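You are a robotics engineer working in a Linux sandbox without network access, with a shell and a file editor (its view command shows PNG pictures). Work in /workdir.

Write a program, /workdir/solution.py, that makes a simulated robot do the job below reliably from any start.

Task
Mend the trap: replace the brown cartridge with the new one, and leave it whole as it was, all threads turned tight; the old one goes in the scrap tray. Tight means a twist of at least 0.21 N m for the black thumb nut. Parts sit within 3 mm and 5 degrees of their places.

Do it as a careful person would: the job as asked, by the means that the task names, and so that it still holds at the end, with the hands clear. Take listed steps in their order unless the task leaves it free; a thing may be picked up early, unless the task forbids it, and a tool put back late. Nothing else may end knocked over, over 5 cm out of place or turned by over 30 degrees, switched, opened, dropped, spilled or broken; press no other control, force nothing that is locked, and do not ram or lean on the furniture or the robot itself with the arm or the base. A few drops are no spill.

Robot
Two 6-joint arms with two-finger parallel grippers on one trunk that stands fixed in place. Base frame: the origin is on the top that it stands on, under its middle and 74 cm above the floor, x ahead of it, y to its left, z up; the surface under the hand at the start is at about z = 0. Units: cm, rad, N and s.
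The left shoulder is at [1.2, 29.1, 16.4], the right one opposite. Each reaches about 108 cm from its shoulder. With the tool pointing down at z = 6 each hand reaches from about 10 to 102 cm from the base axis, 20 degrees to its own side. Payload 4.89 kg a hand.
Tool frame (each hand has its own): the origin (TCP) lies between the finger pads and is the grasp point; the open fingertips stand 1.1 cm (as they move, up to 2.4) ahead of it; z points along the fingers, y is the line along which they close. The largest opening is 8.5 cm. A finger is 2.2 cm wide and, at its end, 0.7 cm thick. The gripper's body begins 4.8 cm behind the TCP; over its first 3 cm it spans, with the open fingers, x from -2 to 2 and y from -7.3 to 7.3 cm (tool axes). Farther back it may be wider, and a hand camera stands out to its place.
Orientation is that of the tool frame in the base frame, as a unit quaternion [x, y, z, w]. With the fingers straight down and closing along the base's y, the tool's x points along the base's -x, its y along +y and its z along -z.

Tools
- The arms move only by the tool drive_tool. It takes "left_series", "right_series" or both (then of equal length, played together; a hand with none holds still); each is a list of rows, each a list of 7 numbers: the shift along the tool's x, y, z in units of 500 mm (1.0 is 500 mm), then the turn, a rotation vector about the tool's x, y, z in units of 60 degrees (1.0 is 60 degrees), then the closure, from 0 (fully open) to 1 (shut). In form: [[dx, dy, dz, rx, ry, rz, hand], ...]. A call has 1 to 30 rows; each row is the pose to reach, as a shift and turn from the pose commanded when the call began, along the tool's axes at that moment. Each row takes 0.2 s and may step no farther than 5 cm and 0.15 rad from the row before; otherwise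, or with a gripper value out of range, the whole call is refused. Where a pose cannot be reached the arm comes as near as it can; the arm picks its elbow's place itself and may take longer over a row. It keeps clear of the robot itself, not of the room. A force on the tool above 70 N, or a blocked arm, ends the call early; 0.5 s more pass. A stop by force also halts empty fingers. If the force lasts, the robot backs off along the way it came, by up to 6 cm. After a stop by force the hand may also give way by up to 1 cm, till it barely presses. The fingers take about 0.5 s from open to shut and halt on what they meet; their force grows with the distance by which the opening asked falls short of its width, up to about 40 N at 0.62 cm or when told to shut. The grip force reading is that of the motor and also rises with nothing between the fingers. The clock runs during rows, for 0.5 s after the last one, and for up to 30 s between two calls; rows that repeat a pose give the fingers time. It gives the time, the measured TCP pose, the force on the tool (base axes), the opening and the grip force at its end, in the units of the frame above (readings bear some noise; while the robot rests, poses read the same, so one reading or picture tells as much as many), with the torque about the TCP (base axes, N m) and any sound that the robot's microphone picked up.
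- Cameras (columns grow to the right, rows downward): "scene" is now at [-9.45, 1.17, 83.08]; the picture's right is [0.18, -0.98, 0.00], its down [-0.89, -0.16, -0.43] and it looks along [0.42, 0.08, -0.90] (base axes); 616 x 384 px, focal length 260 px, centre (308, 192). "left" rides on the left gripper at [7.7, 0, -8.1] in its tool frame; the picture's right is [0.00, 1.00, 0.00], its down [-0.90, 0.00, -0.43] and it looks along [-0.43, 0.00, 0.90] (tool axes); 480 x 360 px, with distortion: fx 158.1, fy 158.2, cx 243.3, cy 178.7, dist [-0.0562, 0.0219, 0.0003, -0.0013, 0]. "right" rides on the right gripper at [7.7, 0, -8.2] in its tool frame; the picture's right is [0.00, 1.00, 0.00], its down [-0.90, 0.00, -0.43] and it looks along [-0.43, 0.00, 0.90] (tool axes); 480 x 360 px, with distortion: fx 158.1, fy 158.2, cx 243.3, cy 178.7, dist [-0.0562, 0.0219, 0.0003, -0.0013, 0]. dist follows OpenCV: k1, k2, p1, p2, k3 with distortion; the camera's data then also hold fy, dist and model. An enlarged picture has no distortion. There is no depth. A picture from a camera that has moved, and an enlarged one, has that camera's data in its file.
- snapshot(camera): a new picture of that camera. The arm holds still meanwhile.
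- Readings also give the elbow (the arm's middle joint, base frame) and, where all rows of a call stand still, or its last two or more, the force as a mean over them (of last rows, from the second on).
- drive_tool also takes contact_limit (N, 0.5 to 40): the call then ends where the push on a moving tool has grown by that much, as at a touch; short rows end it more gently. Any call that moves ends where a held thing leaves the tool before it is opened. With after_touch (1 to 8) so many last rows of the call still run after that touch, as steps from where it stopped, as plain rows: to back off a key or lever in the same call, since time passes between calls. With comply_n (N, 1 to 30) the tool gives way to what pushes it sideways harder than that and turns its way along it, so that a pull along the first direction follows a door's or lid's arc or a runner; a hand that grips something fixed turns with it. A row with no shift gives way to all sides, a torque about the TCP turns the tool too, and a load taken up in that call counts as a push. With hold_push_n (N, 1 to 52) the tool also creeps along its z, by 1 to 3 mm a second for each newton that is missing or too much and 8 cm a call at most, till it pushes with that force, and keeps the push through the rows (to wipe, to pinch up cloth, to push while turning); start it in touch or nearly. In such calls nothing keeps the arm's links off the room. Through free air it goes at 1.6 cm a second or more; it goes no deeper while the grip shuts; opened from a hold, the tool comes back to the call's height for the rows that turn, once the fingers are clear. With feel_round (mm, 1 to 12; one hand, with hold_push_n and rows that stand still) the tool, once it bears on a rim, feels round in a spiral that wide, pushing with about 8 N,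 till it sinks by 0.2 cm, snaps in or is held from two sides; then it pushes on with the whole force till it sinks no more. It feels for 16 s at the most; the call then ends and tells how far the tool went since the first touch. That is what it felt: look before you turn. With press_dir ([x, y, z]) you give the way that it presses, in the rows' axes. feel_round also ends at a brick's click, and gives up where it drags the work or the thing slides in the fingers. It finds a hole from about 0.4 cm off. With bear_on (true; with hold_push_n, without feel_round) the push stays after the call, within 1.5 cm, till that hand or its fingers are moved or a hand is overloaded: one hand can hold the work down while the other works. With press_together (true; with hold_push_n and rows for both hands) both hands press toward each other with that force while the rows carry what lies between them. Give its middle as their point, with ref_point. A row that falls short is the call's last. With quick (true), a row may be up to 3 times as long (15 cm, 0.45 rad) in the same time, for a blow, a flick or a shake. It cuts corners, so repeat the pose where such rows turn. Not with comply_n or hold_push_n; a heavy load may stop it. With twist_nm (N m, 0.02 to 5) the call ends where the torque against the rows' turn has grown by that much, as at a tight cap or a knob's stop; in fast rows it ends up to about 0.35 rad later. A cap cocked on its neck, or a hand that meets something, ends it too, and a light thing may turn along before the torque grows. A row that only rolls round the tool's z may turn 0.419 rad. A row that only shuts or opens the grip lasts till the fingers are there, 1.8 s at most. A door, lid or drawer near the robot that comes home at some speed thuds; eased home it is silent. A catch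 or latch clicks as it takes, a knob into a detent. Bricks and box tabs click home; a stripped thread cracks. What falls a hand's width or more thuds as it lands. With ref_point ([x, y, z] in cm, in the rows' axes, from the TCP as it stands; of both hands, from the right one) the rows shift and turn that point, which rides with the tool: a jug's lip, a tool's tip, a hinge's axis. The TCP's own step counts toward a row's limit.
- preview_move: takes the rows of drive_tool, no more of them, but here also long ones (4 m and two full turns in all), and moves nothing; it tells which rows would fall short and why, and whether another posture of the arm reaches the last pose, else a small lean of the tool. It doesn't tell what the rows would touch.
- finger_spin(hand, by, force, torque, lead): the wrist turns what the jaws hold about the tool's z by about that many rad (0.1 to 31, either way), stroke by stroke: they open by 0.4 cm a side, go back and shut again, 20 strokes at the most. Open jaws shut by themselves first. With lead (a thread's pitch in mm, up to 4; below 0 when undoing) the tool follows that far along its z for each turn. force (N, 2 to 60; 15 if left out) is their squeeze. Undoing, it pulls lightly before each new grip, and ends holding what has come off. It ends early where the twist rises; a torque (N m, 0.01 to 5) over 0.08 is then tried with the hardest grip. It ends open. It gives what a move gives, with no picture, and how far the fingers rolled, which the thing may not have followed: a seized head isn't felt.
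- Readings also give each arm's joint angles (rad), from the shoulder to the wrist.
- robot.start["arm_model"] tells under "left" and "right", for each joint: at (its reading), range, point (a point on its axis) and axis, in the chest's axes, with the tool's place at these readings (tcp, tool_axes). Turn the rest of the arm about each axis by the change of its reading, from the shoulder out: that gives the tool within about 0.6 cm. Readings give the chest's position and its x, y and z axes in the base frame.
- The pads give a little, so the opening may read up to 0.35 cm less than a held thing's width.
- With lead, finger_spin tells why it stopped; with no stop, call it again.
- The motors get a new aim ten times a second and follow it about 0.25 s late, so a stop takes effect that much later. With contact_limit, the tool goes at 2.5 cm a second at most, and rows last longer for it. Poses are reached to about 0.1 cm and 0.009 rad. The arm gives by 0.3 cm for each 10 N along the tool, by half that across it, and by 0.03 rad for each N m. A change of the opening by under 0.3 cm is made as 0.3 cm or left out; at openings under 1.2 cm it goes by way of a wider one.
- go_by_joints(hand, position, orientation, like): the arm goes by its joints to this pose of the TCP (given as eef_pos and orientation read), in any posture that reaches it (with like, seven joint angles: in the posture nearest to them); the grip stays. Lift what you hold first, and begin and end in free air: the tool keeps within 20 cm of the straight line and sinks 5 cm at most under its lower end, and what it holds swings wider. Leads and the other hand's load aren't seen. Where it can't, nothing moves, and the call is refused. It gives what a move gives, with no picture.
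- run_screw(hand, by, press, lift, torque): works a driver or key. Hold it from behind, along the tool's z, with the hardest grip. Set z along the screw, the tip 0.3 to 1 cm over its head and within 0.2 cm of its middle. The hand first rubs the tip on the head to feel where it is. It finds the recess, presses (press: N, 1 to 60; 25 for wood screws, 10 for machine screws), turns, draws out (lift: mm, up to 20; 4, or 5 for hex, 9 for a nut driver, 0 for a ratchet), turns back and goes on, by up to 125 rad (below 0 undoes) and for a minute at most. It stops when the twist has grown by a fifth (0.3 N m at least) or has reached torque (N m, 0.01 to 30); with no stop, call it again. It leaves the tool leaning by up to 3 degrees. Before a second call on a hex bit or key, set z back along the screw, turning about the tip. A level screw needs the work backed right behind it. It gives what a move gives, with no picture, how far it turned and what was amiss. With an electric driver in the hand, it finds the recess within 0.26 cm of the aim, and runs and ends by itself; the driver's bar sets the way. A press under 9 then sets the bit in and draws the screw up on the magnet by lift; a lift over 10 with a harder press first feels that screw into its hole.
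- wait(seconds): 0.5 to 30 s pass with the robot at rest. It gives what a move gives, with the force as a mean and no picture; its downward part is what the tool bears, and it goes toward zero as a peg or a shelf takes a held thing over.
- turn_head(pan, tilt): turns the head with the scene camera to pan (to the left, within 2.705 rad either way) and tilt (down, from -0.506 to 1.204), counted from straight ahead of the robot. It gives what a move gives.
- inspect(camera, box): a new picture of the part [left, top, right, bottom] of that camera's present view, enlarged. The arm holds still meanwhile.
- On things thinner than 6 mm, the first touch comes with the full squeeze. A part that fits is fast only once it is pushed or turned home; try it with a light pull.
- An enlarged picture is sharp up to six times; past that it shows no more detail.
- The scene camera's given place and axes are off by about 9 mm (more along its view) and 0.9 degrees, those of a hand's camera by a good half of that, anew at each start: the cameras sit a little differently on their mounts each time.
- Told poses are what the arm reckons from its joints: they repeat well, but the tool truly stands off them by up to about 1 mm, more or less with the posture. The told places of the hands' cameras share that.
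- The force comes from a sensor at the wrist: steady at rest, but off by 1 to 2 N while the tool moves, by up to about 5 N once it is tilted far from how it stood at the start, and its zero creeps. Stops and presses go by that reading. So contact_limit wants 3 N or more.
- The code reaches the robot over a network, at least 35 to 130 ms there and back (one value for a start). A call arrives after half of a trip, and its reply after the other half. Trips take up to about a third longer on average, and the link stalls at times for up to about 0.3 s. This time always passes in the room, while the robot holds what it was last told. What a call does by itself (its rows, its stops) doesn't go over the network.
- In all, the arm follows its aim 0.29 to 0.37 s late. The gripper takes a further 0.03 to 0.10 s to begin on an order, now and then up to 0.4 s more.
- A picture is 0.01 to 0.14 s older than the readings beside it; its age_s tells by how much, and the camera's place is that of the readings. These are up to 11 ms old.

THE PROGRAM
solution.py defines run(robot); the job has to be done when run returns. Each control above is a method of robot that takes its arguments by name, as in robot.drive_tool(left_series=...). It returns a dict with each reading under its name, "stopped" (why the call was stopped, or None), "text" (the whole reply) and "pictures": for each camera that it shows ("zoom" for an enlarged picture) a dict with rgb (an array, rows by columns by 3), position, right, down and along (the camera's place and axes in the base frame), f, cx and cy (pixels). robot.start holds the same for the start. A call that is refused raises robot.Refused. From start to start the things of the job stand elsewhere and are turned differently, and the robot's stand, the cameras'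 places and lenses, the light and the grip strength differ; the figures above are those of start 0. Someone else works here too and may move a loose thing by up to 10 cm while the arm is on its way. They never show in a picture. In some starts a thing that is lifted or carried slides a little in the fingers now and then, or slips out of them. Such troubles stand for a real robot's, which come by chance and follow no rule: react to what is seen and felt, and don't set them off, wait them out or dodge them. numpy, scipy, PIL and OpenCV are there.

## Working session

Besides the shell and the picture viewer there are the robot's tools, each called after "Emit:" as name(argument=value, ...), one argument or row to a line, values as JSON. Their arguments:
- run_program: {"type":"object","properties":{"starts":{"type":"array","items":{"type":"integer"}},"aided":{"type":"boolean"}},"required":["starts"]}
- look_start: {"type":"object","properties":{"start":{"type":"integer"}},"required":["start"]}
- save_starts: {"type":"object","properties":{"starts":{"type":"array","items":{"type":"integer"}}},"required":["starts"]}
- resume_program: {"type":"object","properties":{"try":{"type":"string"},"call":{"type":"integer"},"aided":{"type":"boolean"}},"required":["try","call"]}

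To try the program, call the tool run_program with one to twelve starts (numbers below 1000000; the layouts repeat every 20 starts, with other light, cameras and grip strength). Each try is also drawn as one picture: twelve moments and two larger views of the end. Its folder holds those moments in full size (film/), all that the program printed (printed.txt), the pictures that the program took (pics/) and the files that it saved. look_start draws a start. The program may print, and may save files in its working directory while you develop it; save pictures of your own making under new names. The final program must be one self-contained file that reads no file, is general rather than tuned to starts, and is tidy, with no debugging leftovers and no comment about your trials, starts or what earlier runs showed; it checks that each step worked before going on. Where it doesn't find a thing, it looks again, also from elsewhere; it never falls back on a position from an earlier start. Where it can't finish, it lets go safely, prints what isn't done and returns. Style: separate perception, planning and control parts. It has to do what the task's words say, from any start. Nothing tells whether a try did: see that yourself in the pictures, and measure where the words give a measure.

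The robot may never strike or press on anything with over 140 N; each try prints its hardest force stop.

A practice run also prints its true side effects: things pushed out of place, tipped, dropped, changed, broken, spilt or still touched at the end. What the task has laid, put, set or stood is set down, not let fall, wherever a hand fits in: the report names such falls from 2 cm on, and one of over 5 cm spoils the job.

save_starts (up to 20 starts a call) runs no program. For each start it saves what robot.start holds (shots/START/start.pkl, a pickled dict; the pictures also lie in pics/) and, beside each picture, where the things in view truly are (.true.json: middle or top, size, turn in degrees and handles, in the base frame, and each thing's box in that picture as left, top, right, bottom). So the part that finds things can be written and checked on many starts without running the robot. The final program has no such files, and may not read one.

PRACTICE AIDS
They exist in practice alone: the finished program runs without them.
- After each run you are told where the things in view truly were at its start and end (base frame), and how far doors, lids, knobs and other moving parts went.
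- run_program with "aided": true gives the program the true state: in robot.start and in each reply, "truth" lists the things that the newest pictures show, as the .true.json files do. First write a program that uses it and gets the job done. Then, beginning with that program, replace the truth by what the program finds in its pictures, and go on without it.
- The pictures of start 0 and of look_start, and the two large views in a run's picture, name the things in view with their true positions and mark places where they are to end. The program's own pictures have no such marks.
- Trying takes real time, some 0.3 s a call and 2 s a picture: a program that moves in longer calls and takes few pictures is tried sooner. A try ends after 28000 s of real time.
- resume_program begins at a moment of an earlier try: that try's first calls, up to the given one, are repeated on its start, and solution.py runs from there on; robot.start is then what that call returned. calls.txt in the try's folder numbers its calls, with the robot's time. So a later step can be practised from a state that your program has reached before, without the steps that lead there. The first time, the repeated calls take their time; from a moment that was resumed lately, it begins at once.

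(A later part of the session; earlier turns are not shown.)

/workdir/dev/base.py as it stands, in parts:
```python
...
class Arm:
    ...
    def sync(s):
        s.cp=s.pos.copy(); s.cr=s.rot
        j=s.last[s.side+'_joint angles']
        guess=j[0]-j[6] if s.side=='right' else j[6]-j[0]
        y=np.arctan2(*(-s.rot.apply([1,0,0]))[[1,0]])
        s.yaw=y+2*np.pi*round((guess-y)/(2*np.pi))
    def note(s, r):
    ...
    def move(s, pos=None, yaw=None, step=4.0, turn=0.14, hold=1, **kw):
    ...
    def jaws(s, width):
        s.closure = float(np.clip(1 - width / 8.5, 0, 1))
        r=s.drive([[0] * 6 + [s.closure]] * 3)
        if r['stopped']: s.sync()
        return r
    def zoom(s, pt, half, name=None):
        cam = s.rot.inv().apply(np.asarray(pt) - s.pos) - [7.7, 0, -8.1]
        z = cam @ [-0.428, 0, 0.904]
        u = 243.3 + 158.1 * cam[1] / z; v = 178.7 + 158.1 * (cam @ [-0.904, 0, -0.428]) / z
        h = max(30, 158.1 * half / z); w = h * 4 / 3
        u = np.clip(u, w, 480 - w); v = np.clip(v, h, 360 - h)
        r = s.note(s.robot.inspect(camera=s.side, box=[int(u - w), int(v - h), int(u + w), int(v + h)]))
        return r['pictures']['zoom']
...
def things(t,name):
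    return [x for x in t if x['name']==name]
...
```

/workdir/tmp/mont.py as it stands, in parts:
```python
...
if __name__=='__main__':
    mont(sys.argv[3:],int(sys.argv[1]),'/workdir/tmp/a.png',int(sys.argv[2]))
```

```bash
cd /workdir; cut -c1-170 runs/011_start0/log.txt | sed 's/None \[\]//' | awk '{$2=""; print}' | cut -c1-150; echo; grep -c . runs/011_start7/log.txt; cut -c1-170 runs/011_start7/log.txt | sed 's/None \[\]//' | awk '/TRUTH/{print;next}{print $1,$4,$6,$(NF-1),$NF}' | tr '\n' ';' | cut -c1-3500
```

```text
open  yaw 0.00 rvz 0.000 [0.01 0. 0.03] 4.44 0.0 [-0.2 0.3 0.6] [-0.05 -0.04 0.02]
TRUTH  clamp', [28.5, -5.0, 10.9], -90.0, 0), ('black thu', [28.5, -0.6, 12.4], -90.0, 0), ('black thu', [28.5, -9.4, 12.4], -90.0, 0), ('knurled u', 
grip  yaw 0.00 rvz 0.000 [ 0. -0.01 0.05] 3.0 39.9 [0.05 0.07 1.2 ] [-0.01 0.01 -0.01]
loosen  yaw 0.05 rvz -0.002 [ 0. -0.01 0.05] 3.0 40.0 [ 0.46 -0.12 0.65] [ 0.05 0.11 -0.08]
loosen  yaw 0.10 rvz -0.004 [ 0. -0.01 0.05] 3.0 39.7 [-0.23 0.24 0.61] [-0.06 -0.05 -0.03]
loosen  yaw 0.15 rvz -0.006 [ 0. -0.01 0.05] 3.0 39.6 [0.05 0.71 0.19] [-0.08 0.02 -0.03]
loosen  yaw 0.20 rvz -0.002 [ 0. -0.01 0.05] 3.0 40.1 [ 0.26 -0.29 0.53] [ 0.05 0.05 -0.03]
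loosen  yaw 0.25 rvz -0.003 [ 0. -0.01 0.05] 3.0 39.7 [ 0.07 -0.04 0.75] [ 0.01 0.02 -0.02]
loosen  yaw 0.30 rvz -0.001 [ 0. -0.01 0.06] 3.0 40.2 [0.17 0.03 0.38] [-0.03 0.06 -0.02]
loosen  yaw 0.35 rvz -0.000 [ 0. -0.01 0.06] 3.0 39.7 [0.05 0.11 0.72] [-0.01 0.05 0.01]
loosen  yaw 0.40 rvz -0.006 [ 0. -0.01 0.06] 3.0 40.0 [-0.02 -0.04 0.39] [-0.01 -0.03 -0.01]
loosen  yaw 0.45 rvz -0.000 [ 0. -0.01 0.06] 3.0 40.4 [ 0.59 -0.11 0.47] [-0.02 0.07 0.01]
loosen  yaw 0.50 rvz -0.007 [ 0. -0.01 0.06] 3.0 39.7 [0. 0.31 0.73] [-0.03 -0.03 -0.01]
loosen  yaw 0.55 rvz -0.003 [ 0. -0.01 0.06] 3.0 39.7 [-0.01 -0.34 0.26] [ 0.06 -0.01 0. ]
loosen  yaw 0.60 rvz -0.005 [ 0. -0.01 0.06] 3.0 39.7 [ 0.05 -0.22 0.48] [ 0. 0.05 -0.02]
loosen  yaw 0.80 rvz -0.003 [ 0. -0.02 0.06] 3.0 40.2 [ 0.2 -0.82 3.62] [ 0.02 0.11 -0.01]
loosen  yaw 1.00 rvz -0.003 [ 0. -0.02 0.07] 3.0 39.7 [-0.3 -0.43 3.18] [-0.06 0. 0. ]
loosen  yaw 1.40 rvz -0.006 [ 0. -0.02 0.08] 3.0 40.0 [-0.33 -0.52 3.34] [-0.05 0.05 -0.03]
TRUTH  clamp', [28.5, -5.0, 10.9], -90.0, 0), ('black thu', [28.5, -0.6, 12.4], -90.0, 0), ('black thu', [28.5, -9.4, 12.4], -10.0, 0), ('knurled u', 
tighten  yaw 1.20 rvz 0.004 [ 0. -0.02 0.07] 3.0 39.8 [-0.44 -0.25 2.97] [-0.06 0.03 0.04]
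tighten  yaw 1.10 rvz 0.006 [ 0. -0.02 0.07] 3.0 40.0 [-0.88 -0.91 3.35] [0.02 0.01 0.04]
tighten  yaw 1.00 rvz 0.003 [ 0. -0.02 0.07] 3.0 39.6 [-0.38 -0.81 3.01] [-0.01 0.1 0.05]
tighten  yaw 0.90 rvz 0.002 [ 0. -0.02 0.07] 3.0 39.6 [-0.83 -0.64 2.89] [-0.02 0. 0.04]
tighten  yaw 0.80 rvz 0.001 [ 0. -0.02 0.06] 3.0 39.8 [-0.76 -0.04 2.92] [-0.12 -0.03 0.05]
tighten  yaw 0.70 rvz 0.002 [ 0. -0.01 0.06] 3.0 39.5 [-0.19 -0.93 2.87] [0.03 0.08 0.04]
tighten  yaw 0.60 rvz 0.001 [ 0. -0.01 0.06] 3.0 39.9 [ 0.08 -0.77 2.84] [0.04 0.12 0.04]
tighten  yaw 0.50 rvz -0.001 [ 0. -0.01 0.06] 3.0 39.7 [0.81 0.22 0.6 ] [-0.03 0.1 0.03]
tighten  yaw 0.40 rvz -0.003 [ 0. -0.01 0.06] 3.0 39.5 [0.86 0.45 0.51] [-0.07 0.11 0.01]
tighten  yaw 0.30 rvz 0.001 [ 0. -0.01 0.05] 3.0 39.7 [0.65 0.09 0.9 ] [-0.07 0.09 0.04]
tighten  yaw 0.20 rvz 0.000 [ 0. -0.01 0.05] 3.0 39.5 [ 0.54 -0.23 0.19] [0. 0.08 0.05]
tighten  yaw 0.10 rvz 0.000 [ 0. -0.01 0.05] 3.0 40.1 [0.17 0.09 0.96] [-0.04 -0.1 0.07]
tighten  yaw -0.00 rvz 0.000 [ 0. -0.01 0.05] 3.0 40.0 [0.85 0.09 0.36] [-0.02 0.14 0.07]
tighten  yaw -0.10 rvz -0.000 [ 0.01 -0.01 0.05] 3.0 39.7 [0.38 1. 0.99] [-0.32 0.06 0.09]
tighten  yaw -0.20 rvz 0.004 [ 0.01 -0.01 0.04] 3.0 40.1 [0.23 0.05 0.95] [-0.02 -0.01 0.1 ]
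tighten  yaw -0.30 rvz 0.005 [ 0. -0.01 0.04] 3.0 39.6 [0.66 0.64 0.49] [-0.01 0.16 0.06]
tighten  yaw -0.40 rvz 0.003 [ 0.01 -0.01 0.04] 3.0 39.8 [0.07 0.23 0.69] [ 0.14 -0.02 0.1 ]
tighten  yaw -0.50 rvz 0.007 [ 0.01 -0.01 0.04] 3.0 40.0 [ 0.45 -0.22 0.59] [-0.19 0.03 0.21]
tighten  yaw -0.60 rvz 0.001 [ 0. -0.01 0.04] 3.0 39.8 [ 0.19 -0.19 0.71] [ 0.15 -0.05 0.26]
tighten  yaw -0.70 rvz -0.000 [0. 0. 0.03] 2.96 39.4 [ 0.63 -0.11 0.41] [-0.03 0.01 0.12]
tighten  yaw -0.80 rvz 0.003 [-0.01 0. 0.03] 2.92 39.7 [0.07 0.32 0.57] [0.07 0.02 0.19]
tighten  yaw -0.90 rvz 0.007 [-0.01 0.01 0.03] 2.88 40.3 [ 0.83 -0.4 1.81] [-0.01 0.22 0.3 ]
tighten  yaw -1.00 rvz 0.007 [-0.02 0.02 0.03] 2.92 40.3 [ 0.63 -0.11 2.34] [-0.07 0.07 0.18]
tighten  yaw -1.10 rvz 0.009 [-0.02 0.02 0.02] 2.92 39.7 [ 0.58 -0.82 3.81] [ 0.04 -0.07 0.32]
tighten  yaw -1.20 rvz 0.016 [-0.02 0.04 0. ] 2.92 40.3 [ 0.47 -0.03 3.2 ] [-0.09 0.4 0.36]
tighten  yaw -1.30 rvz 0.010 [-0.02 0.06 -0.04] 2.96 39.1 [-0.55 3.11 2.66] [0.14 0.05 0.31]
tighten  yaw -1.40 rvz 0.008 [-0.01 0.02 -0.11] 2.96 39.8 [ 0.97 3.32 -0.83] [-0.03 -0.02 0.37]
tighten  yaw -1.50 rvz 0.001 [-0.01 0.07 -0.15] 3.0 39.5 [ 0.51 2.09 -0.22] [-0.03 0.16 0.04]
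tighten  yaw -1.60 rvz -0.005 [-0.01 0.04 -0.17] 2.96 39.5 [-0.4 1.23 -2.3 ] [-0.01 0.02 -0.04]
tighten  yaw -1.70 rvz -0.002 [ 0. 0.05 -0.13] 2.92 39.6 [ 1.58 1.41 -1.63] [ 0.12 -0.18 0.01]
tighten  yaw -1.80 rvz 0.005 [ 0.01 0.07 -0.13] 2.92 39.9 [ 1.25 1.02 -0.89] [ 0.15 -0.33 0.34]
tighten  yaw -1.90 rvz 0.005 [ 0.01 0.04 -0.13] 2.96 39.5 [ 0.53 2.19 -1.08] [-0.04 0.02 0.24]
TRUTH  clamp', [28.5, -5.0, 10.9], -90.0, 0), ('black thu', [28.5, -0.6, 12.4], -83.0, 0), ('black thu', [28.5, -9.4, 12.4], -147.0, 0), ('knurled u',
open  yaw -1.90 rvz -0.005 [ 0.01 0.03 -0.05] 4.4 0.0 [ 0.11 -0.26 -0.13] [0.06 0.01 0. ]
TRUTH  clamp', [28.5, -5.0, 10.9], -90.0, 0), ('black thu', [28.5, -0.6, 12.4], -82.0, 0), ('black thu', [28.5, -9.4, 12.4], -147.0, 0), ('knurled u',
open  yaw 1.50 rvz -0.001 [-0.03 -0.01 -0.01] 4.4 0.0 [0. 0.3 0.6] [-0.06 -0.02 0. ]
grip  yaw 1.50 rvz -0.001 [ 0. -0.02 0. ] 2.88 39.5 [ 0.52 -0.39 0.65] [0.06 0.27 0. ]
tightenB  yaw 1.45 rvz -0.001 [-0.01 -0.01 -0.03] 2.88 40.6 [0.25 0.14 0.52] [-0.06 0.08 0.02]
tightenB  yaw 1.40 rvz -0.001 [ 0. -0.02 -0.05] 2.88 39.9 [ 0.78 -0.6 2.43] [-0.03 0.11 0.15]
tightenB  yaw 1.35 rvz 0.005 [ 0.01 -0.01 -0.07] 2.88 40.0 [1.42 0.25 0.88] [-0.04 0.4 0.09]
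tightenB  yaw 1.30 rvz 0.004 [ 0.01 -0.01 -0.08] 2.88 40.1 [ 0.49 -0.14 0.09] [0. 0.08 0.11]
tightenB  yaw 1.25 rvz 0.001 [ 0.01 -0.02 -0.09] 2.88 40.1 [ 1.1 -0.5 -0.26] [-0.2 -0.25 0.16]
tightenB  yaw 1.20 rvz 0.004 [ 0. -0.02 -0.1 ] 2.92 40.0 [ 0.81 -0.11 -0.66] [0.05 0.04 0.19]
tightenB  yaw 1.15 rvz 0.003 [ 0. -0.03 -0.1 ] 2.92 39.3 [ 0.93 -0.43 -1.1 ] [ 0.13 -0.06 0.22]
tightenB  yaw 1.10 rvz 0.006 [-0.01 -0.04 -0.1 ] 2.92 40.3 [ 0.68 -0.32 -0.97] [ 0.09 -0.04 0.24]
tightenB  yaw 1.05 rvz 0.002 [-0.02 -0.04 -0.1 ] 2.92 39.6 [ 0.12 -0.23 -0.69] [0.11 0.11 0.18]
tightenB  yaw 1.00 rvz 0.008 [-0.01 -0.04 -0.1 ] 2.92 39.5 [-2.75 -1.27 -1.43] [0.14 0.09 0.28]
tightenB  yaw 0.95 rvz 0.010 [-0.01 -0.04 -0.1 ] 2.92 40.2 [-3.29 -1.37 -0.9 ] [0.23 0.32 0.21]
tightenB  yaw 0.90 rvz 0.011 [-0.01 -0.03 -0.1 ] 2.92 39.9 [-3.21 -1.74 -0.22] [-0.02 -0.06 0.56]
TRUTH  clamp', [28.5, -5.0, 10.9], -90.0, 0), ('black thu', [28.5, -0.6, 12.4], -109.0, 0), ('black thu', [28.5, -9.4, 12.4], -146.0, 0), ('knurled u'
open  yaw 0.90 rvz 0.002 [-0.03 -0.04 -0.21] 4.4 0.0 [ 0.49 -0.17 -0.39] [0.1 0.04 0.01]
TRUTH  clamp', [28.5, -5.0, 10.9], -90.0, 0), ('black thu', [28.5, -0.6, 12.4], -109.0, 0), ('black thu', [28.5, -9.4, 12.4], -146.0, 0), ('knurled u'

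87
open 0.00 0.000 0.01 0.01];TRUTH [('red clamp', [23.5, 0.0, 10.9], -90.0, 0), ('black thu', [23.5, 4.4, 12.4], -90.0, 0), ('black thu', [23.5, -4.4, 12.4], -90.0, 0), ('knurled u', [18.5, -24.7, 1.;grip 0.00 0.000 0.02 0.01];loosen 0.05 -0.002 -0.02 -0.03];loosen 0.10 -0.002 -0.04 -0.05];loosen 0.15 -0.002 -0.05 -0.03];loosen 0.20 -0.002 -0.02 -0.02];loosen 0.25 0.001 -0.06 0.02];loosen 0.30 -0.003 0.03 -0.01];loosen 0.35 -0.002 0.07 -0.01];loosen 0.40 -0.001 0.05 -0.04];loosen 0.45 -0.002 -0.01 -0.03];loosen 0.50 -0.003 0.02 -0.01];loosen 0.55 -0.001 0.04 -0.02];loosen 0.60 0.001 0.02 -0.01];loosen 0.80 -0.005 0.04 -0.02];loosen 1.00 -0.001 -0.01 -0.02];loosen 1.40 0.002 -0.01 -0.02];TRUTH [('red clamp', [23.5, 0.0, 10.9], -90.0, 0), ('black thu', [23.5, 4.4, 12.4], -90.0, 0), ('black thu', [23.5, -4.4, 12.4], -10.0, 0), ('knurled u', [18.5, -24.7, 1.;tighten 1.20 -0.002 0.01 0.02];tighten 1.10 0.000 0.02 0.04];tighten 1.00 -0.001 0.02 0.04];tighten 0.90 0.000 -0.07 0.03];tighten 0.80 0.003 0.03 0.04];tighten 0.70 0.000 0.06 0.02];tighten 0.60 0.001 0.01 0.04];tighten 0.50 0.004 0. 0.04];tighten 0.40 -0.001 -0.02 0.03];tighten 0.30 -0.001 0. 0.02];tighten 0.20 -0.002 0.01 0.03];tighten 0.10 0.004 0.01 0.03];tighten -0.00 0.000 -0.04 0.07];tighten -0.10 -0.004 -0.02 0.06];tighten -0.20 0.002 0.1 ];tighten -0.30 0.001 0.01 0.13];tighten -0.40 0.003 -0.09 0.17];tighten -0.50 0.007 -0.11 0.24];tighten -0.60 0.007 -0.07 0.25];tighten -0.70 0.006 -0.06 0.16];tighten -0.80 -0.004 0.03 0.01];tighten -0.90 0.000 0.08 -0.02];tighten -1.00 0.007 -0.15 0.21];tighten -1.10 0.004 0.06 0.23];tighten -1.20 0.009 -0.09 0.39];tighten -1.30 0.009 0.06 0.29];tighten -1.40 0.006 0.14 0.14];tighten -1.50 -0.003 0.1 ];tighten -1.60 -0.005 -0.13 -0.06];tighten -1.70 0.002 -0.31 0.13];tighten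 -1.80 0.008 -0.03 0.24];tighten -1.90 0.005 0.02 0.16];TRUTH [('red clamp', [23.5, 0.0, 10.9], -90.0, 0), ('black thu', [23.5, 4.4, 12.4], -83.0, 0), ('black thu', [23.5, -4.4, 12.4], -147.0, 0), ('knurled u', [18.5, -24.7, 1;open -1.90 -0.002 -0.05 0.01];TRUTH [('red clamp', [23.5, 0.0, 10.9], -90.0, 0), ('black thu', [23.5, 4.4, 12.4], -82.0, 0), ('black thu', [23.5, -4.4, 12.4], -147.0, 0), ('knurled u', [18.5, -24.7, 1;open 1.50 -0.003 0.03 0.01];grip 1.50 -0.003 -0.06 0.01];tightenB 1.45 0.000 -0.13 0.02];tightenB 1.40 -0.001 -0.19 0.02];tightenB 1.35 -0.000 -0.22 0.17];tightenB 1.30 -0.000 -0.17 0.16];tightenB 1.25 0.004 0.38 0.01];tightenB 1.20 0.003 0.1 ];tightenB 1.15 0.003 0.1 0.14];tightenB 1.10 0.006 0.05 0.22];tightenB 1.05 0.009 0.12 0.17];tightenB 1.00 0.012 -0.14 0.39];tightenB 0.95 0.010 0.26 0.19];tightenB 0.90 0.011 0.2 ];tightenB 0.85 0.013 0.28 0.33];tightenB 0.80 0.006 -0.28 0.42];tightenB 0.75 0.014 0.27 0.26];tightenB 0.70 0.011 0.13 0.14];tightenB 0.65 0.012 -0.24 0.35];tightenB 0.60 0.009 -0.2 0.35];tightenB 0.55 0.009 0.09 0.16];tightenB 0.50 0.005 -0.29 0.22];tightenB 0.45 0.006 0.05 0.23];tightenB 0.40 0.001 0. ];tightenB 0.35 0.002 -0.3 0.18];tightenB 0.30 0.009 0.3 ];tightenB 0.25 0.015 0.12 0.38];tightenB 0.20 0.014 0.1 0.45];tightenB 0.15 0.014 0.22 0.42];tightenB 0.10 0.014 -0.2 0.55];TRUTH [('red clamp', [23.5, 0.0, 10.9], -90.0, 0), ('black thu', [23.5, 4.4, 12.4], -124.0, 0), ('black thu', [23.5, -4.4, 12.4], -146.0, 0), ('knurled u', [18.5, -24.7, ;open 0.10 0.002 -0.03 0.02];TRUTH [('red clamp', [23.5, 0.0, 10.9], -90.0, 0), ('black thu', [23.5, 4.4, 12.4], -124.0, 0), ('black thu', [23.5, -4.4, 12.4], -146.0, 0), ('knurled u', [18.5
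```

```bash
cd /workdir; cat > dev/e10.py <<'EOF'
def run(robot):
    def Z(p,z): return np.array([p[0],p[1],z],float)
    log=open('log.txt','w')
    def L(tag,full=False):
        a.zoom(a.pos-[0,0,2],9)
        n={round(x['centre'][1]-T[1]):x['yaw'] for x in a.truth if x['name']=='black thumb nut'}
        print(tag,'yaw %.2f'%a.yaw,'ez %.2f'%(a.pos-a.cp)[2],'z %.2f'%a.pos[2],a.width,a.grip,'Fz',a.force[2],'A',n.get(-4),'B',n.get(4),file=log,flush=True)
    def turn(by,tw,rate=0.05):
        y0=a.yaw; r=a.move(None,a.yaw+by,turn=rate,hold=0,**({'twist_nm':tw} if tw else {})); t=[a.torque[2]]
        st=r['stopped']
        for k in range(2): a.note(robot.wait(seconds=0.5)); t.append(a.torque[2])
        L('turn %+.2f tw %s went %+.2f stop %s T %s'%(by,tw,a.yaw-y0,(st or '')[:60],[float(v) for v in t]))
    T=np.array(things(robot.start['truth'],'red clamp bar')[0]['centre']); T[2]=0
    l = Arm(robot,'left'); l.move([50,36,44],0)
    a=Arm(robot,'right')
    a.move([a.pos[0],a.pos[1],max(34,a.pos[2])],0); a.move(Z(T,34)); a.jaws(4.4)
    A=T+[0,-4.4,0]; B=T+[0,4.4,0]
    def at(P,yaw):
        a.jaws(4.4); a.move(Z(a.cp,17)); a.move(Z(P,17),yaw,turn=0.4) if np.linalg.norm((P-a.cp)[:2])<0.5 else (a.move(Z(P,17)),a.move(None,yaw,turn=0.4)); a.move(Z(P,14.0),contact_limit=6); a.jaws(0); L('grip')
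    a.move(Z(A,18),0)
    at(A,2.0)
    for tw in (0.2,0.25,0.3): turn(-1.2,tw)
    at(B,2.0)
    for tw in (0.2,0.25,0.3): turn(-1.2,tw)
    at(A,2.0)
    for tw in (0.2,0.3,0.4): turn(-1.2,tw)
    at(B,2.0)
    for tw in (0.2,0.3,0.4): turn(-1.2,tw)
    at(A,2.0)
    turn(-2.0,None,0.15)
    at(B,2.0)
    r=a.note(robot.finger_spin(hand='right',by=2.0,force=60,torque=0.35,lead=1.25)); a.sync(); L('spin')
    print([l for l in r['text'].split('\n') if not l.startswith(('left','right','chest','head'))],file=log)
    at(A,0.0)
    for tw in (0.1,0.15,0.2,0.25,0.3): turn(0.3,tw,0.02)
    a.jaws(4.4); a.move(Z(a.cp,18))
EOF
cat dev/base.py dev/e10.py > solution.py
```

```text
(no output)
```

Emit:
run_program(
  starts=[0,3],
  aided=true,
)

```text
start 0: the program ran to its end; ended at 154 s after 129 calls; force stops 0; side effects: none; picture: runs/012_start0/film.png
truly, at the start (base frame, cm): new cartridge middle [28.0, -20.1, 2.8], turned 31.0 degrees; clear trap hood middle [28.5, -5.0, 6.8], turned -90.0 degrees; red clamp bar middle [28.5, -5.0, 10.9], turned -90.0 degrees; black thumb nut middle [28.5, -0.6, 12.4], turned -90.0 degrees; black thumb nut middle [28.5, -9.4, 12.4], turned -90.0 degrees; brown cartridge middle [28.5, -5.0, 6.1], turned -90.0 degrees; scrap tray top [30.5, 19.0, 0.4], turned -90.0 degrees; cream stem knob middle [43.5, -30.0, 2.8], turned 90.0 degrees; cream stem knob middle [43.5, -36.0, 2.8], turned 90.0 degrees; cream stem knob middle [36.9, -30.0, 2.8], turned -90.0 degrees; cream stem knob middle [36.9, -36.0, 2.8], turned -90.0 degrees; leaflet middle [56.9, 0.9, 13.3], turned -80.0 degrees; fittings board middle [33.5, -33.0, 1.5], turned -90.0 degrees; centring ring middle [32.9, -30.0, 1.8], turned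 -90.0 degrees; centring ring middle [32.9, -36.0, 1.8], turned -90.0 degrees; hose nipple middle [28.3, -30.0, 2.6], turned -90.0 degrees
truly, at the end (base frame, cm): new cartridge middle [28.0, -20.1, 2.8], turned 31.0 degrees; clear trap hood middle [28.5, -5.0, 6.8], turned -90.0 degrees; red clamp bar middle [28.5, -5.0, 10.9], turned -90.0 degrees; black thumb nut middle [28.5, -0.6, 12.4], turned -112.0 degrees; black thumb nut middle [28.5, -9.4, 12.4], turned -135.0 degrees; brown cartridge middle [28.5, -5.0, 6.1], turned -90.0 degrees; scrap tray top [30.5, 19.0, 0.4], turned -90.0 degrees; hose nipple middle [28.3, -30.0, 2.6], turned -90.0 degrees; knurled union nut middle [23.5, -29.7, 1.9], turned -90.0 degrees; centring ring middle [32.9, -30.0, 1.8], turned -90.0 degrees; cream stem knob middle [36.9, -30.0, 2.8], turned -90.0 degrees; cream stem knob middle [43.5, -30.0, 2.8], turned 90.0 degrees; fittings board middle [33.5, -33.0, 1.5], turned -90.0 degrees; blanking plug middle [28.3, -36.0, 2.6], turned -90.0 degrees; leaflet middle [56.9, 0.9, 13.3], turned -80.0 degrees; centring ring middle [32.9, -36.0, 1.8], turned -90.0 degrees

start 3: the program ran to its end; ended at 152 s after 129 calls; force stops 0; side effects: none; picture: runs/012_start3/film.png
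truly, at the start (base frame, cm): new cartridge middle [31.8, -22.0, 2.8], turned -147.0 degrees; clear trap hood middle [28.5, -5.0, 6.8], turned -90.0 degrees; red clamp bar middle [28.5, -5.0, 10.9], turned -90.0 degrees; black thumb nut middle [28.5, -0.6, 12.4], turned -90.0 degrees; black thumb nut middle [28.5, -9.4, 12.4], turned -90.0 degrees; brown cartridge middle [28.5, -5.0, 6.1], turned -90.0 degrees; scrap tray top [30.5, 19.0, 0.4], turned -90.0 degrees; leaflet middle [51.8, 2.9, 13.3], turned -86.0 degrees; cream stem knob middle [43.5, -36.0, 2.8], turned 90.0 degrees; cream stem knob middle [43.5, -30.0, 2.8], turned 90.0 degrees; cream stem knob middle [36.9, -36.0, 2.8], turned -90.0 degrees; cream stem knob middle [36.9, -30.0, 2.8], turned -90.0 degrees; leaflet middle [61.9, -62.0, 13.3], turned -90.0 degrees; fittings board middle [33.5, -33.0, 1.5], turned -90.0 degrees; centring ring middle [32.9, -36.0, 1.8], turned -90.0 degrees; centring ring middle [32.9, -30.0, 1.8], turned -90.0 degrees
truly, at the end (base frame, cm): new cartridge middle [31.8, -22.0, 2.8], turned -147.0 degrees; clear trap hood middle [28.5, -5.0, 6.8], turned -90.0 degrees; red clamp bar middle [28.5, -5.0, 10.9], turned -90.0 degrees; black thumb nut middle [28.5, -0.6, 12.4], turned -110.0 degrees; black thumb nut middle [28.5, -9.4, 12.4], turned -134.0 degrees; brown cartridge middle [28.5, -5.0, 6.1], turned -90.0 degrees; scrap tray top [30.5, 19.0, 0.4], turned -90.0 degrees; hose nipple middle [28.3, -30.0, 2.6], turned -90.0 degrees; knurled union nut middle [23.5, -29.7, 1.9], turned -90.0 degrees; centring ring middle [32.9, -30.0, 1.8], turned -90.0 degrees; cream stem knob middle [36.9, -30.0, 2.8], turned -90.0 degrees; leaflet middle [51.8, 2.9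, 13.3], turned -86.0 degrees; cream stem knob middle [43.5, -30.0, 2.8], turned 90.0 degrees; fittings board middle [33.5, -33.0, 1.5], turned -90.0 degrees; blanking plug middle [28.3, -36.0, 2.6], turned -90.0 degrees; centring ring middle [32.9, -36.0, 1.8], turned -90.0 degrees
```

```bash
cd /workdir; cat runs/012_start0/log.txt; echo; cat runs/012_start3/log.txt
```

```text
grip yaw 2.00 ez 0.07 z 14.07 2.96 39.9 Fz 0.11 A -90.0 B -90.0
turn -1.20 tw 0.2 went -0.33 stop stopped in row 8 (right hand): the torque grew by the amount T [-0.18, -0.03, -0.08] yaw 1.67 ez 0.00 z 14.06 2.96 39.4 Fz 1.26 A -108.0 B -90.0
turn -1.20 tw 0.25 went -0.05 stop stopped in row 3 (right hand): the torque grew by the amount T [-0.2, -0.09, -0.02] yaw 1.62 ez 0.00 z 14.05 2.96 39.5 Fz 0.79 A -111.0 B -90.0
turn -1.20 tw 0.3 went -0.19 stop stopped in row 5 (right hand): the torque grew by the amount T [-0.25, -0.11, -0.05] yaw 1.43 ez 0.00 z 14.01 2.92 39.8 Fz 1.35 A -115.0 B -90.0
grip yaw 2.00 ez 0.04 z 14.04 2.96 40.1 Fz 1.05 A -115.0 B -90.0
turn -1.20 tw 0.2 went -0.03 stop stopped in row 3 (right hand): the torque grew by the amount T [-0.17, -0.12, -0.02] yaw 1.97 ez 0.00 z 14.04 2.96 39.9 Fz 0.25 A -115.0 B -91.0
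turn -1.20 tw 0.25 went -0.08 stop stopped in row 3 (right hand): the torque grew by the amount T [-0.18, -0.06, 0.03] yaw 1.89 ez 0.00 z 14.04 2.96 39.9 Fz 0.65 A -115.0 B -96.0
turn -1.20 tw 0.3 went -0.24 stop stopped in row 6 (right hand): the torque grew by the amount T [-0.24, -0.05, -0.04] yaw 1.65 ez 0.00 z 13.98 2.92 40.0 Fz 1.01 A -115.0 B -102.0
grip yaw 2.00 ez 0.01 z 14.01 2.96 39.8 Fz 1.16 A -115.0 B -102.0
turn -1.20 tw 0.2 went -0.02 stop stopped in row 3 (right hand): the torque grew by the amount T [-0.29, -0.19, -0.13] yaw 1.98 ez -0.01 z 13.98 2.92 39.1 Fz 1.69 A -113.0 B -102.0
turn -1.20 tw 0.3 went -0.02 stop stopped in row 3 (right hand): the torque grew by the amount T [-0.32, -0.15, -0.01] yaw 1.96 ez -0.01 z 13.97 2.88 39.2 Fz 1.46 A -113.0 B -102.0
turn -1.20 tw 0.4 went -0.09 stop stopped in row 3 (right hand): the torque grew by the amount T [-0.32, -0.2, -0.11] yaw 1.86 ez -0.01 z 13.96 2.88 38.2 Fz 1.46 A -118.0 B -102.0
grip yaw 2.00 ez 0.04 z 14.04 2.96 39.2 Fz 0.51 A -118.0 B -102.0
turn -1.20 tw 0.2 went +0.01 stop stopped in row 2 (right hand): the torque grew by the amount T [-0.18, -0.07, -0.02] yaw 2.01 ez -0.01 z 14.02 2.96 40.0 Fz 0.5 A -118.0 B -104.0
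turn -1.20 tw 0.3 went -0.02 stop stopped in row 3 (right hand): the torque grew by the amount T [-0.27, -0.11, 0.01] yaw 1.99 ez 0.00 z 14.00 2.92 40.4 Fz 1.0 A -118.0 B -108.0
turn -1.20 tw 0.4 went -0.04 stop stopped in row 3 (right hand): the torque grew by the amount T [-0.31, -0.11, -0.05] yaw 1.95 ez 0.00 z 13.99 2.92 40.1 Fz 0.97 A -118.0 B -111.0
grip yaw 2.00 ez 0.02 z 14.02 2.96 39.4 Fz 0.8 A -118.0 B -111.0
turn -2.00 tw None went -2.00 stop  T [0.23, 0.05, -0.25] yaw 0.00 ez -0.04 z 13.96 2.92 40.3 Fz 0.65 A -136.0 B -111.0
grip yaw 2.00 ez 0.06 z 14.06 2.92 39.9 Fz 1.17 A -136.0 B -111.0
spin yaw 1.98 ez 0.00 z 14.00 4.36 0.1 Fz -0.16 A -136.0 B -112.0
['time: 125.7', 'fingers rolled: 0.0', 'strokes: 2', 'stopped: the twist at the wrist rose to the torque asked for']
grip yaw 0.00 ez 0.05 z 14.05 2.88 39.8 Fz 1.26 A -136.0 B -112.0
turn +0.30 tw 0.1 went +0.01 stop stopped in row 3 (right hand): the torque grew by the amount T [0.28, -0.02, 0.22] yaw 0.01 ez -0.01 z 14.04 2.88 40.0 Fz 0.95 A -136.0 B -112.0
turn +0.30 tw 0.15 went +0.00 stop stopped in row 3 (right hand): the torque grew by the amount T [0.17, -0.04, 0.21] yaw 0.01 ez -0.01 z 14.02 2.88 40.0 Fz 0.69 A -135.0 B -112.0
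turn +0.30 tw 0.2 went +0.01 stop stopped in row 3 (right hand): the torque grew by the amount T [0.26, 0.22, -0.19] yaw 0.02 ez -0.01 z 14.00 2.88 39.0 Fz 0.9 A -135.0 B -112.0
turn +0.30 tw 0.25 went +0.00 stop stopped in row 3 (right hand): the torque grew by the amount T [0.32, 0.23, -0.17] yaw 0.02 ez 0.00 z 13.99 2.88 39.9 Fz 0.66 A -135.0 B -112.0
turn +0.30 tw 0.3 went +0.00 stop stopped in row 3 (right hand): the torque grew by the amount T [0.18, -0.09, 0.01] yaw 0.02 ez -0.01 z 13.97 2.88 39.4 Fz 0.69 A -135.0 B -112.0

grip yaw 2.00 ez 0.05 z 14.05 2.96 33.9 Fz -0.06 A -90.0 B -90.0
turn -1.20 tw 0.2 went -0.33 stop stopped in row 8 (right hand): the torque grew by the amount T [-0.15, -0.05, -0.02] yaw 1.67 ez 0.00 z 14.05 2.96 33.2 Fz 0.69 A -109.0 B -90.0
turn -1.20 tw 0.25 went -0.03 stop stopped in row 3 (right hand): the torque grew by the amount T [-0.14, -0.06, -0.02] yaw 1.64 ez 0.00 z 14.04 2.96 33.6 Fz 1.12 A -110.0 B -90.0
turn -1.20 tw 0.3 went -0.09 stop stopped in row 3 (right hand): the torque grew by the amount T [-0.23, -0.07, 0.01] yaw 1.54 ez 0.00 z 14.04 2.96 33.3 Fz 0.46 A -115.0 B -90.0
grip yaw 2.00 ez 0.06 z 14.06 2.96 34.3 Fz 0.53 A -115.0 B -90.0
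turn -1.20 tw 0.2 went -0.02 stop stopped in row 3 (right hand): the torque grew by the amount T [-0.15, -0.03, 0.04] yaw 1.98 ez -0.01 z 14.05 2.96 33.4 Fz 0.41 A -115.0 B -91.0
turn -1.20 tw 0.25 went -0.12 stop stopped in row 4 (right hand): the torque grew by the amount T [-0.16, -0.05, -0.02] yaw 1.86 ez 0.00 z 14.05 2.96 34.1 Fz 0.1 A -115.0 B -98.0
turn -1.20 tw 0.3 went -0.10 stop stopped in row 3 (right hand): the torque grew by the amount T [-0.25, -0.1, -0.01] yaw 1.76 ez 0.00 z 14.05 2.96 34.0 Fz 0.65 A -115.0 B -104.0
grip yaw 2.00 ez 0.05 z 14.05 2.96 34.1 Fz 1.02 A -115.0 B -104.0
turn -1.20 tw 0.2 went -0.03 stop stopped in row 3 (right hand): the torque grew by the amount T [-0.3, -0.19, -0.11] yaw 1.97 ez -0.01 z 14.03 2.91 33.8 Fz 1.62 A -114.0 B -104.0
turn -1.20 tw 0.3 went -0.01 stop stopped in row 3 (right hand): the torque grew by the amount T [-0.29, -0.09, -0.03] yaw 1.96 ez 0.00 z 14.03 2.91 33.9 Fz 1.52 A -114.0 B -104.0
turn -1.20 tw 0.4 went -0.03 stop stopped in row 3 (right hand): the torque grew by the amount T [-0.3, -0.1, -0.16] yaw 1.93 ez 0.00 z 14.03 2.91 33.5 Fz 1.41 A -115.0 B -104.0
grip yaw 2.00 ez 0.08 z 14.08 2.96 33.4 Fz 0.35 A -115.0 B -104.0
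turn -1.20 tw 0.2 went +0.00 stop stopped in row 2 (right hand): the torque grew by the amount T [-0.23, -0.1, 0.01] yaw 2.00 ez 0.00 z 14.07 2.91 33.9 Fz 0.58 A -115.0 B -106.0
turn -1.20 tw 0.3 went -0.02 stop stopped in row 3 (right hand): the torque grew by the amount T [-0.28, -0.04, 0.05] yaw 1.98 ez 0.00 z 14.06 2.91 34.0 Fz 0.94 A -115.0 B -107.0
turn -1.20 tw 0.4 went -0.06 stop stopped in row 3 (right hand): the torque grew by the amount T [-0.33, -0.17, 0.01] yaw 1.92 ez 0.00 z 14.06 2.91 34.2 Fz 0.8 A -115.0 B -111.0
grip yaw 2.00 ez 0.06 z 14.06 2.96 33.5 Fz 2.01 A -115.0 B -111.0
turn -2.00 tw None went -2.00 stop  T [0.33, 0.06, -0.17] yaw 0.00 ez -0.02 z 13.98 2.89 32.5 Fz -0.24 A -136.0 B -111.0
grip yaw 2.00 ez 0.10 z 14.10 2.91 33.5 Fz 1.55 A -136.0 B -111.0
spin yaw 2.01 ez 0.00 z 14.07 4.39 0.0 Fz -0.24 A -136.0 B -110.0
['time: 123.9', 'fingers rolled: 0.0', 'strokes: 2', 'stopped: the twist at the wrist rose to the torque asked for']
grip yaw 0.00 ez 0.07 z 14.07 2.89 34.0 Fz 0.59 A -136.0 B -110.0
turn +0.30 tw 0.1 went +0.01 stop stopped in row 3 (right hand): the torque grew by the amount T [0.03, 0.03, 0.06] yaw 0.01 ez -0.01 z 14.06 2.89 33.6 Fz 0.2 A -135.0 B -110.0
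turn +0.30 tw 0.15 went +0.00 stop stopped in row 3 (right hand): the torque grew by the amount T [-0.03, 0.23, -0.25] yaw 0.02 ez 0.00 z 14.05 2.89 33.9 Fz 0.51 A -135.0 B -110.0
turn +0.30 tw 0.2 went +0.00 stop stopped in row 3 (right hand): the torque grew by the amount T [0.14, 0.04, 0.06] yaw 0.02 ez -0.01 z 14.04 2.89 33.9 Fz 0.66 A -135.0 B -110.0
turn +0.30 tw 0.25 went +0.02 stop stopped in row 4 (right hand): the torque grew by the amount T [0.34, 0.35, -0.05] yaw 0.03 ez -0.01 z 14.03 2.89 33.9 Fz 0.56 A -134.0 B -110.0
turn +0.30 tw 0.3 went +0.00 stop stopped in row 3 (right hand): the torque grew by the amount T [0.29, -0.06, 0.19] yaw 0.03 ez 0.00 z 14.03 2.89 33.4 Fz 0.78 A -134.0 B -110.0
```

```bash
cd /workdir; mkdir -p src; cat > dev/lab.py <<'EOF'
import sys, json, glob, os, numpy as np, cv2
sys.path.insert(0,'/workdir/src')
def pic(f):
    f=f[:-4] if f.endswith('.png') else f
    p=json.load(open(f+'.json')); p['rgb']=cv2.imread(f+'.png')[:,:,::-1].copy(); return p
def load(*names):
    g={}
    for n in names: exec(compile(open(f'/workdir/src/{n}.py').read(),n,'exec'),g)
    return g
def sheet(ims,cols,out='/workdir/tmp/a.png',w=None):
    if w: ims=[cv2.resize(i,(w,int(round(i.shape[0]*w/i.shape[1]))),interpolation=cv2.INTER_AREA) for i in ims]
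    H=max(i.shape[0] for i in ims); W=max(i.shape[1] for i in ims); o=[]
    for i in ims:
        c=np.zeros((H,W,3),np.uint8); c[:i.shape[0],:i.shape[1]]=i if i.ndim==3 else i[...,None]; o.append(c)
    while len(o)%cols: o.append(np.zeros_like(o[0]))
    cv2.imwrite(out,np.vstack([np.hstack(o[i:i+cols]) for i in range(0,len(o),cols)])[:,:,::-1])
def dots(im,uv,col,k=1):
    for p in np.reshape(uv,(-1,2)):
        if np.all(np.isfinite(p)) and np.abs(p).max()<5000: cv2.circle(im,(int(round((p[0]+.5)*k*16-8)),int(round((p[1]+.5)*k*16-8))),16,col,-1,cv2.LINE_AA,4)
def label(im,s,y=14): cv2.putText(im,s,(3,y),0,0.45,(255,255,0),1,cv2.LINE_AA)
EOF
cat > tmp/t1.py <<'EOF'
import sys; sys.path.insert(0,'dev')
from lab import *
def rect(p,c,z,half,k):
    A=np.array([p['right'],p['down'],p['along']]); s=np.arange(-half,half,1/k)
    X,Y=np.meshgrid(s,s,indexing='ij'); P=np.stack([c[0]-X,c[1]-Y,0*X+z],-1)
    q=(P-p['position'])@A.T; u=(q[...,0]/q[...,2]*p['f']+p['cx']).astype('f'); v=(q[...,1]/q[...,2]*p['f']+p['cy']).astype('f')
    im=cv2.remap(p['rgb'],u,v,cv2.INTER_LINEAR)
    for t in range(-half,half+1):
        i=int((t+half)*k); im[i:i+1,::6]=(255,255,0) if t%5==0 else (0,255,0); im[::6,i:i+1]=(255,255,0) if t%5==0 else (0,255,0)
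    return im
p=pic('runs/008_start0/pics/203_zoom.png'); q=pic('runs/010_start1/pics/012_zoom.png')
sheet([rect(p,(28.5,-5),4,10,32),rect(p,(28.5,-5),0.4,10,32),rect(q,(28.5,-5),13.3,10,32)],3)
import pickle
s=pickle.load(open('shots/0/start.pkl','rb')); print([k for k in s]); print(s['arm_model']['right'])
EOF
python3 tmp/t1.py; grep -h "joints allow" runs/00[3-9]*/printed.txt runs/012_start0/calls.txt | head -3; head -5 runs/012_start0/calls.txt | cut -c1-200
```

```text
['stopped', 'text', 'time', 'left_eef_pos', 'left_orientation', 'left_contact_force', 'left_torque', 'left_width', 'left_finger_force', 'left_joint angles', 'left_elbow', 'right_eef_pos', 'right_orientation', 'right_contact_force', 'right_torque', 'right_width', 'right_finger_force', 'right_joint angles', 'right_elbow', 'chest position', 'chest axes', 'head pan, tilt', 'pictures', 'arm_model']
{'at': [0.08919, -0.07924, 0.0, 1.67726, 1.59785, 1.5708, 0.08919], 'range': [[-2.96706, 2.96706], [-1.65806, 1.95477], [0.0, 0.0], [0.03491, 2.86234], [-1.15192, 4.76475], [-2.96706, 2.96706], [-3.05433, 3.05433]], 'point': [[6.0, -42.0, 0.0], [4.77, -28.25, 0.0], [4.77, -28.25, 0.0], [2.58, -41.6, 42.37], [41.61, -38.11, 41.3], [40.48, -25.46, 41.3], [50.44, -24.57, 31.3]], 'axis': [[0.0, 0.0, 1.0], [-0.089, 0.996, 0.0], [0.0, 0.0, 0.0], [-0.089, 0.996, 0.0], [0.089, -0.996, 0.0], [-0.996, -0.089, 0.0001], [-0.0001, 0.0, -1.0]], 'slides': [False, False, False, False, False, False, False], 'tcp': [50.44, -24.57, 17.1], 'tool_axes': [[-1.0, 0.0001, 0.0001], [0.0001, 1.0, 0.0], [-0.0001, 0.0, -1.0]]}
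       ["left joints allow a turn about the tool's z of: [3.316, -2.618]"]
       ["left joints allow a turn about the tool's z of: [3.84, -2.094]"]
       ["left joints allow a turn about the tool's z of: [3.84, -2.094]"]
1 2.1 s drive_tool
2 3.2 s drive_tool
3 5.7 s drive_tool
4 7.2 s drive_tool
5 9.1 s drive_tool
```

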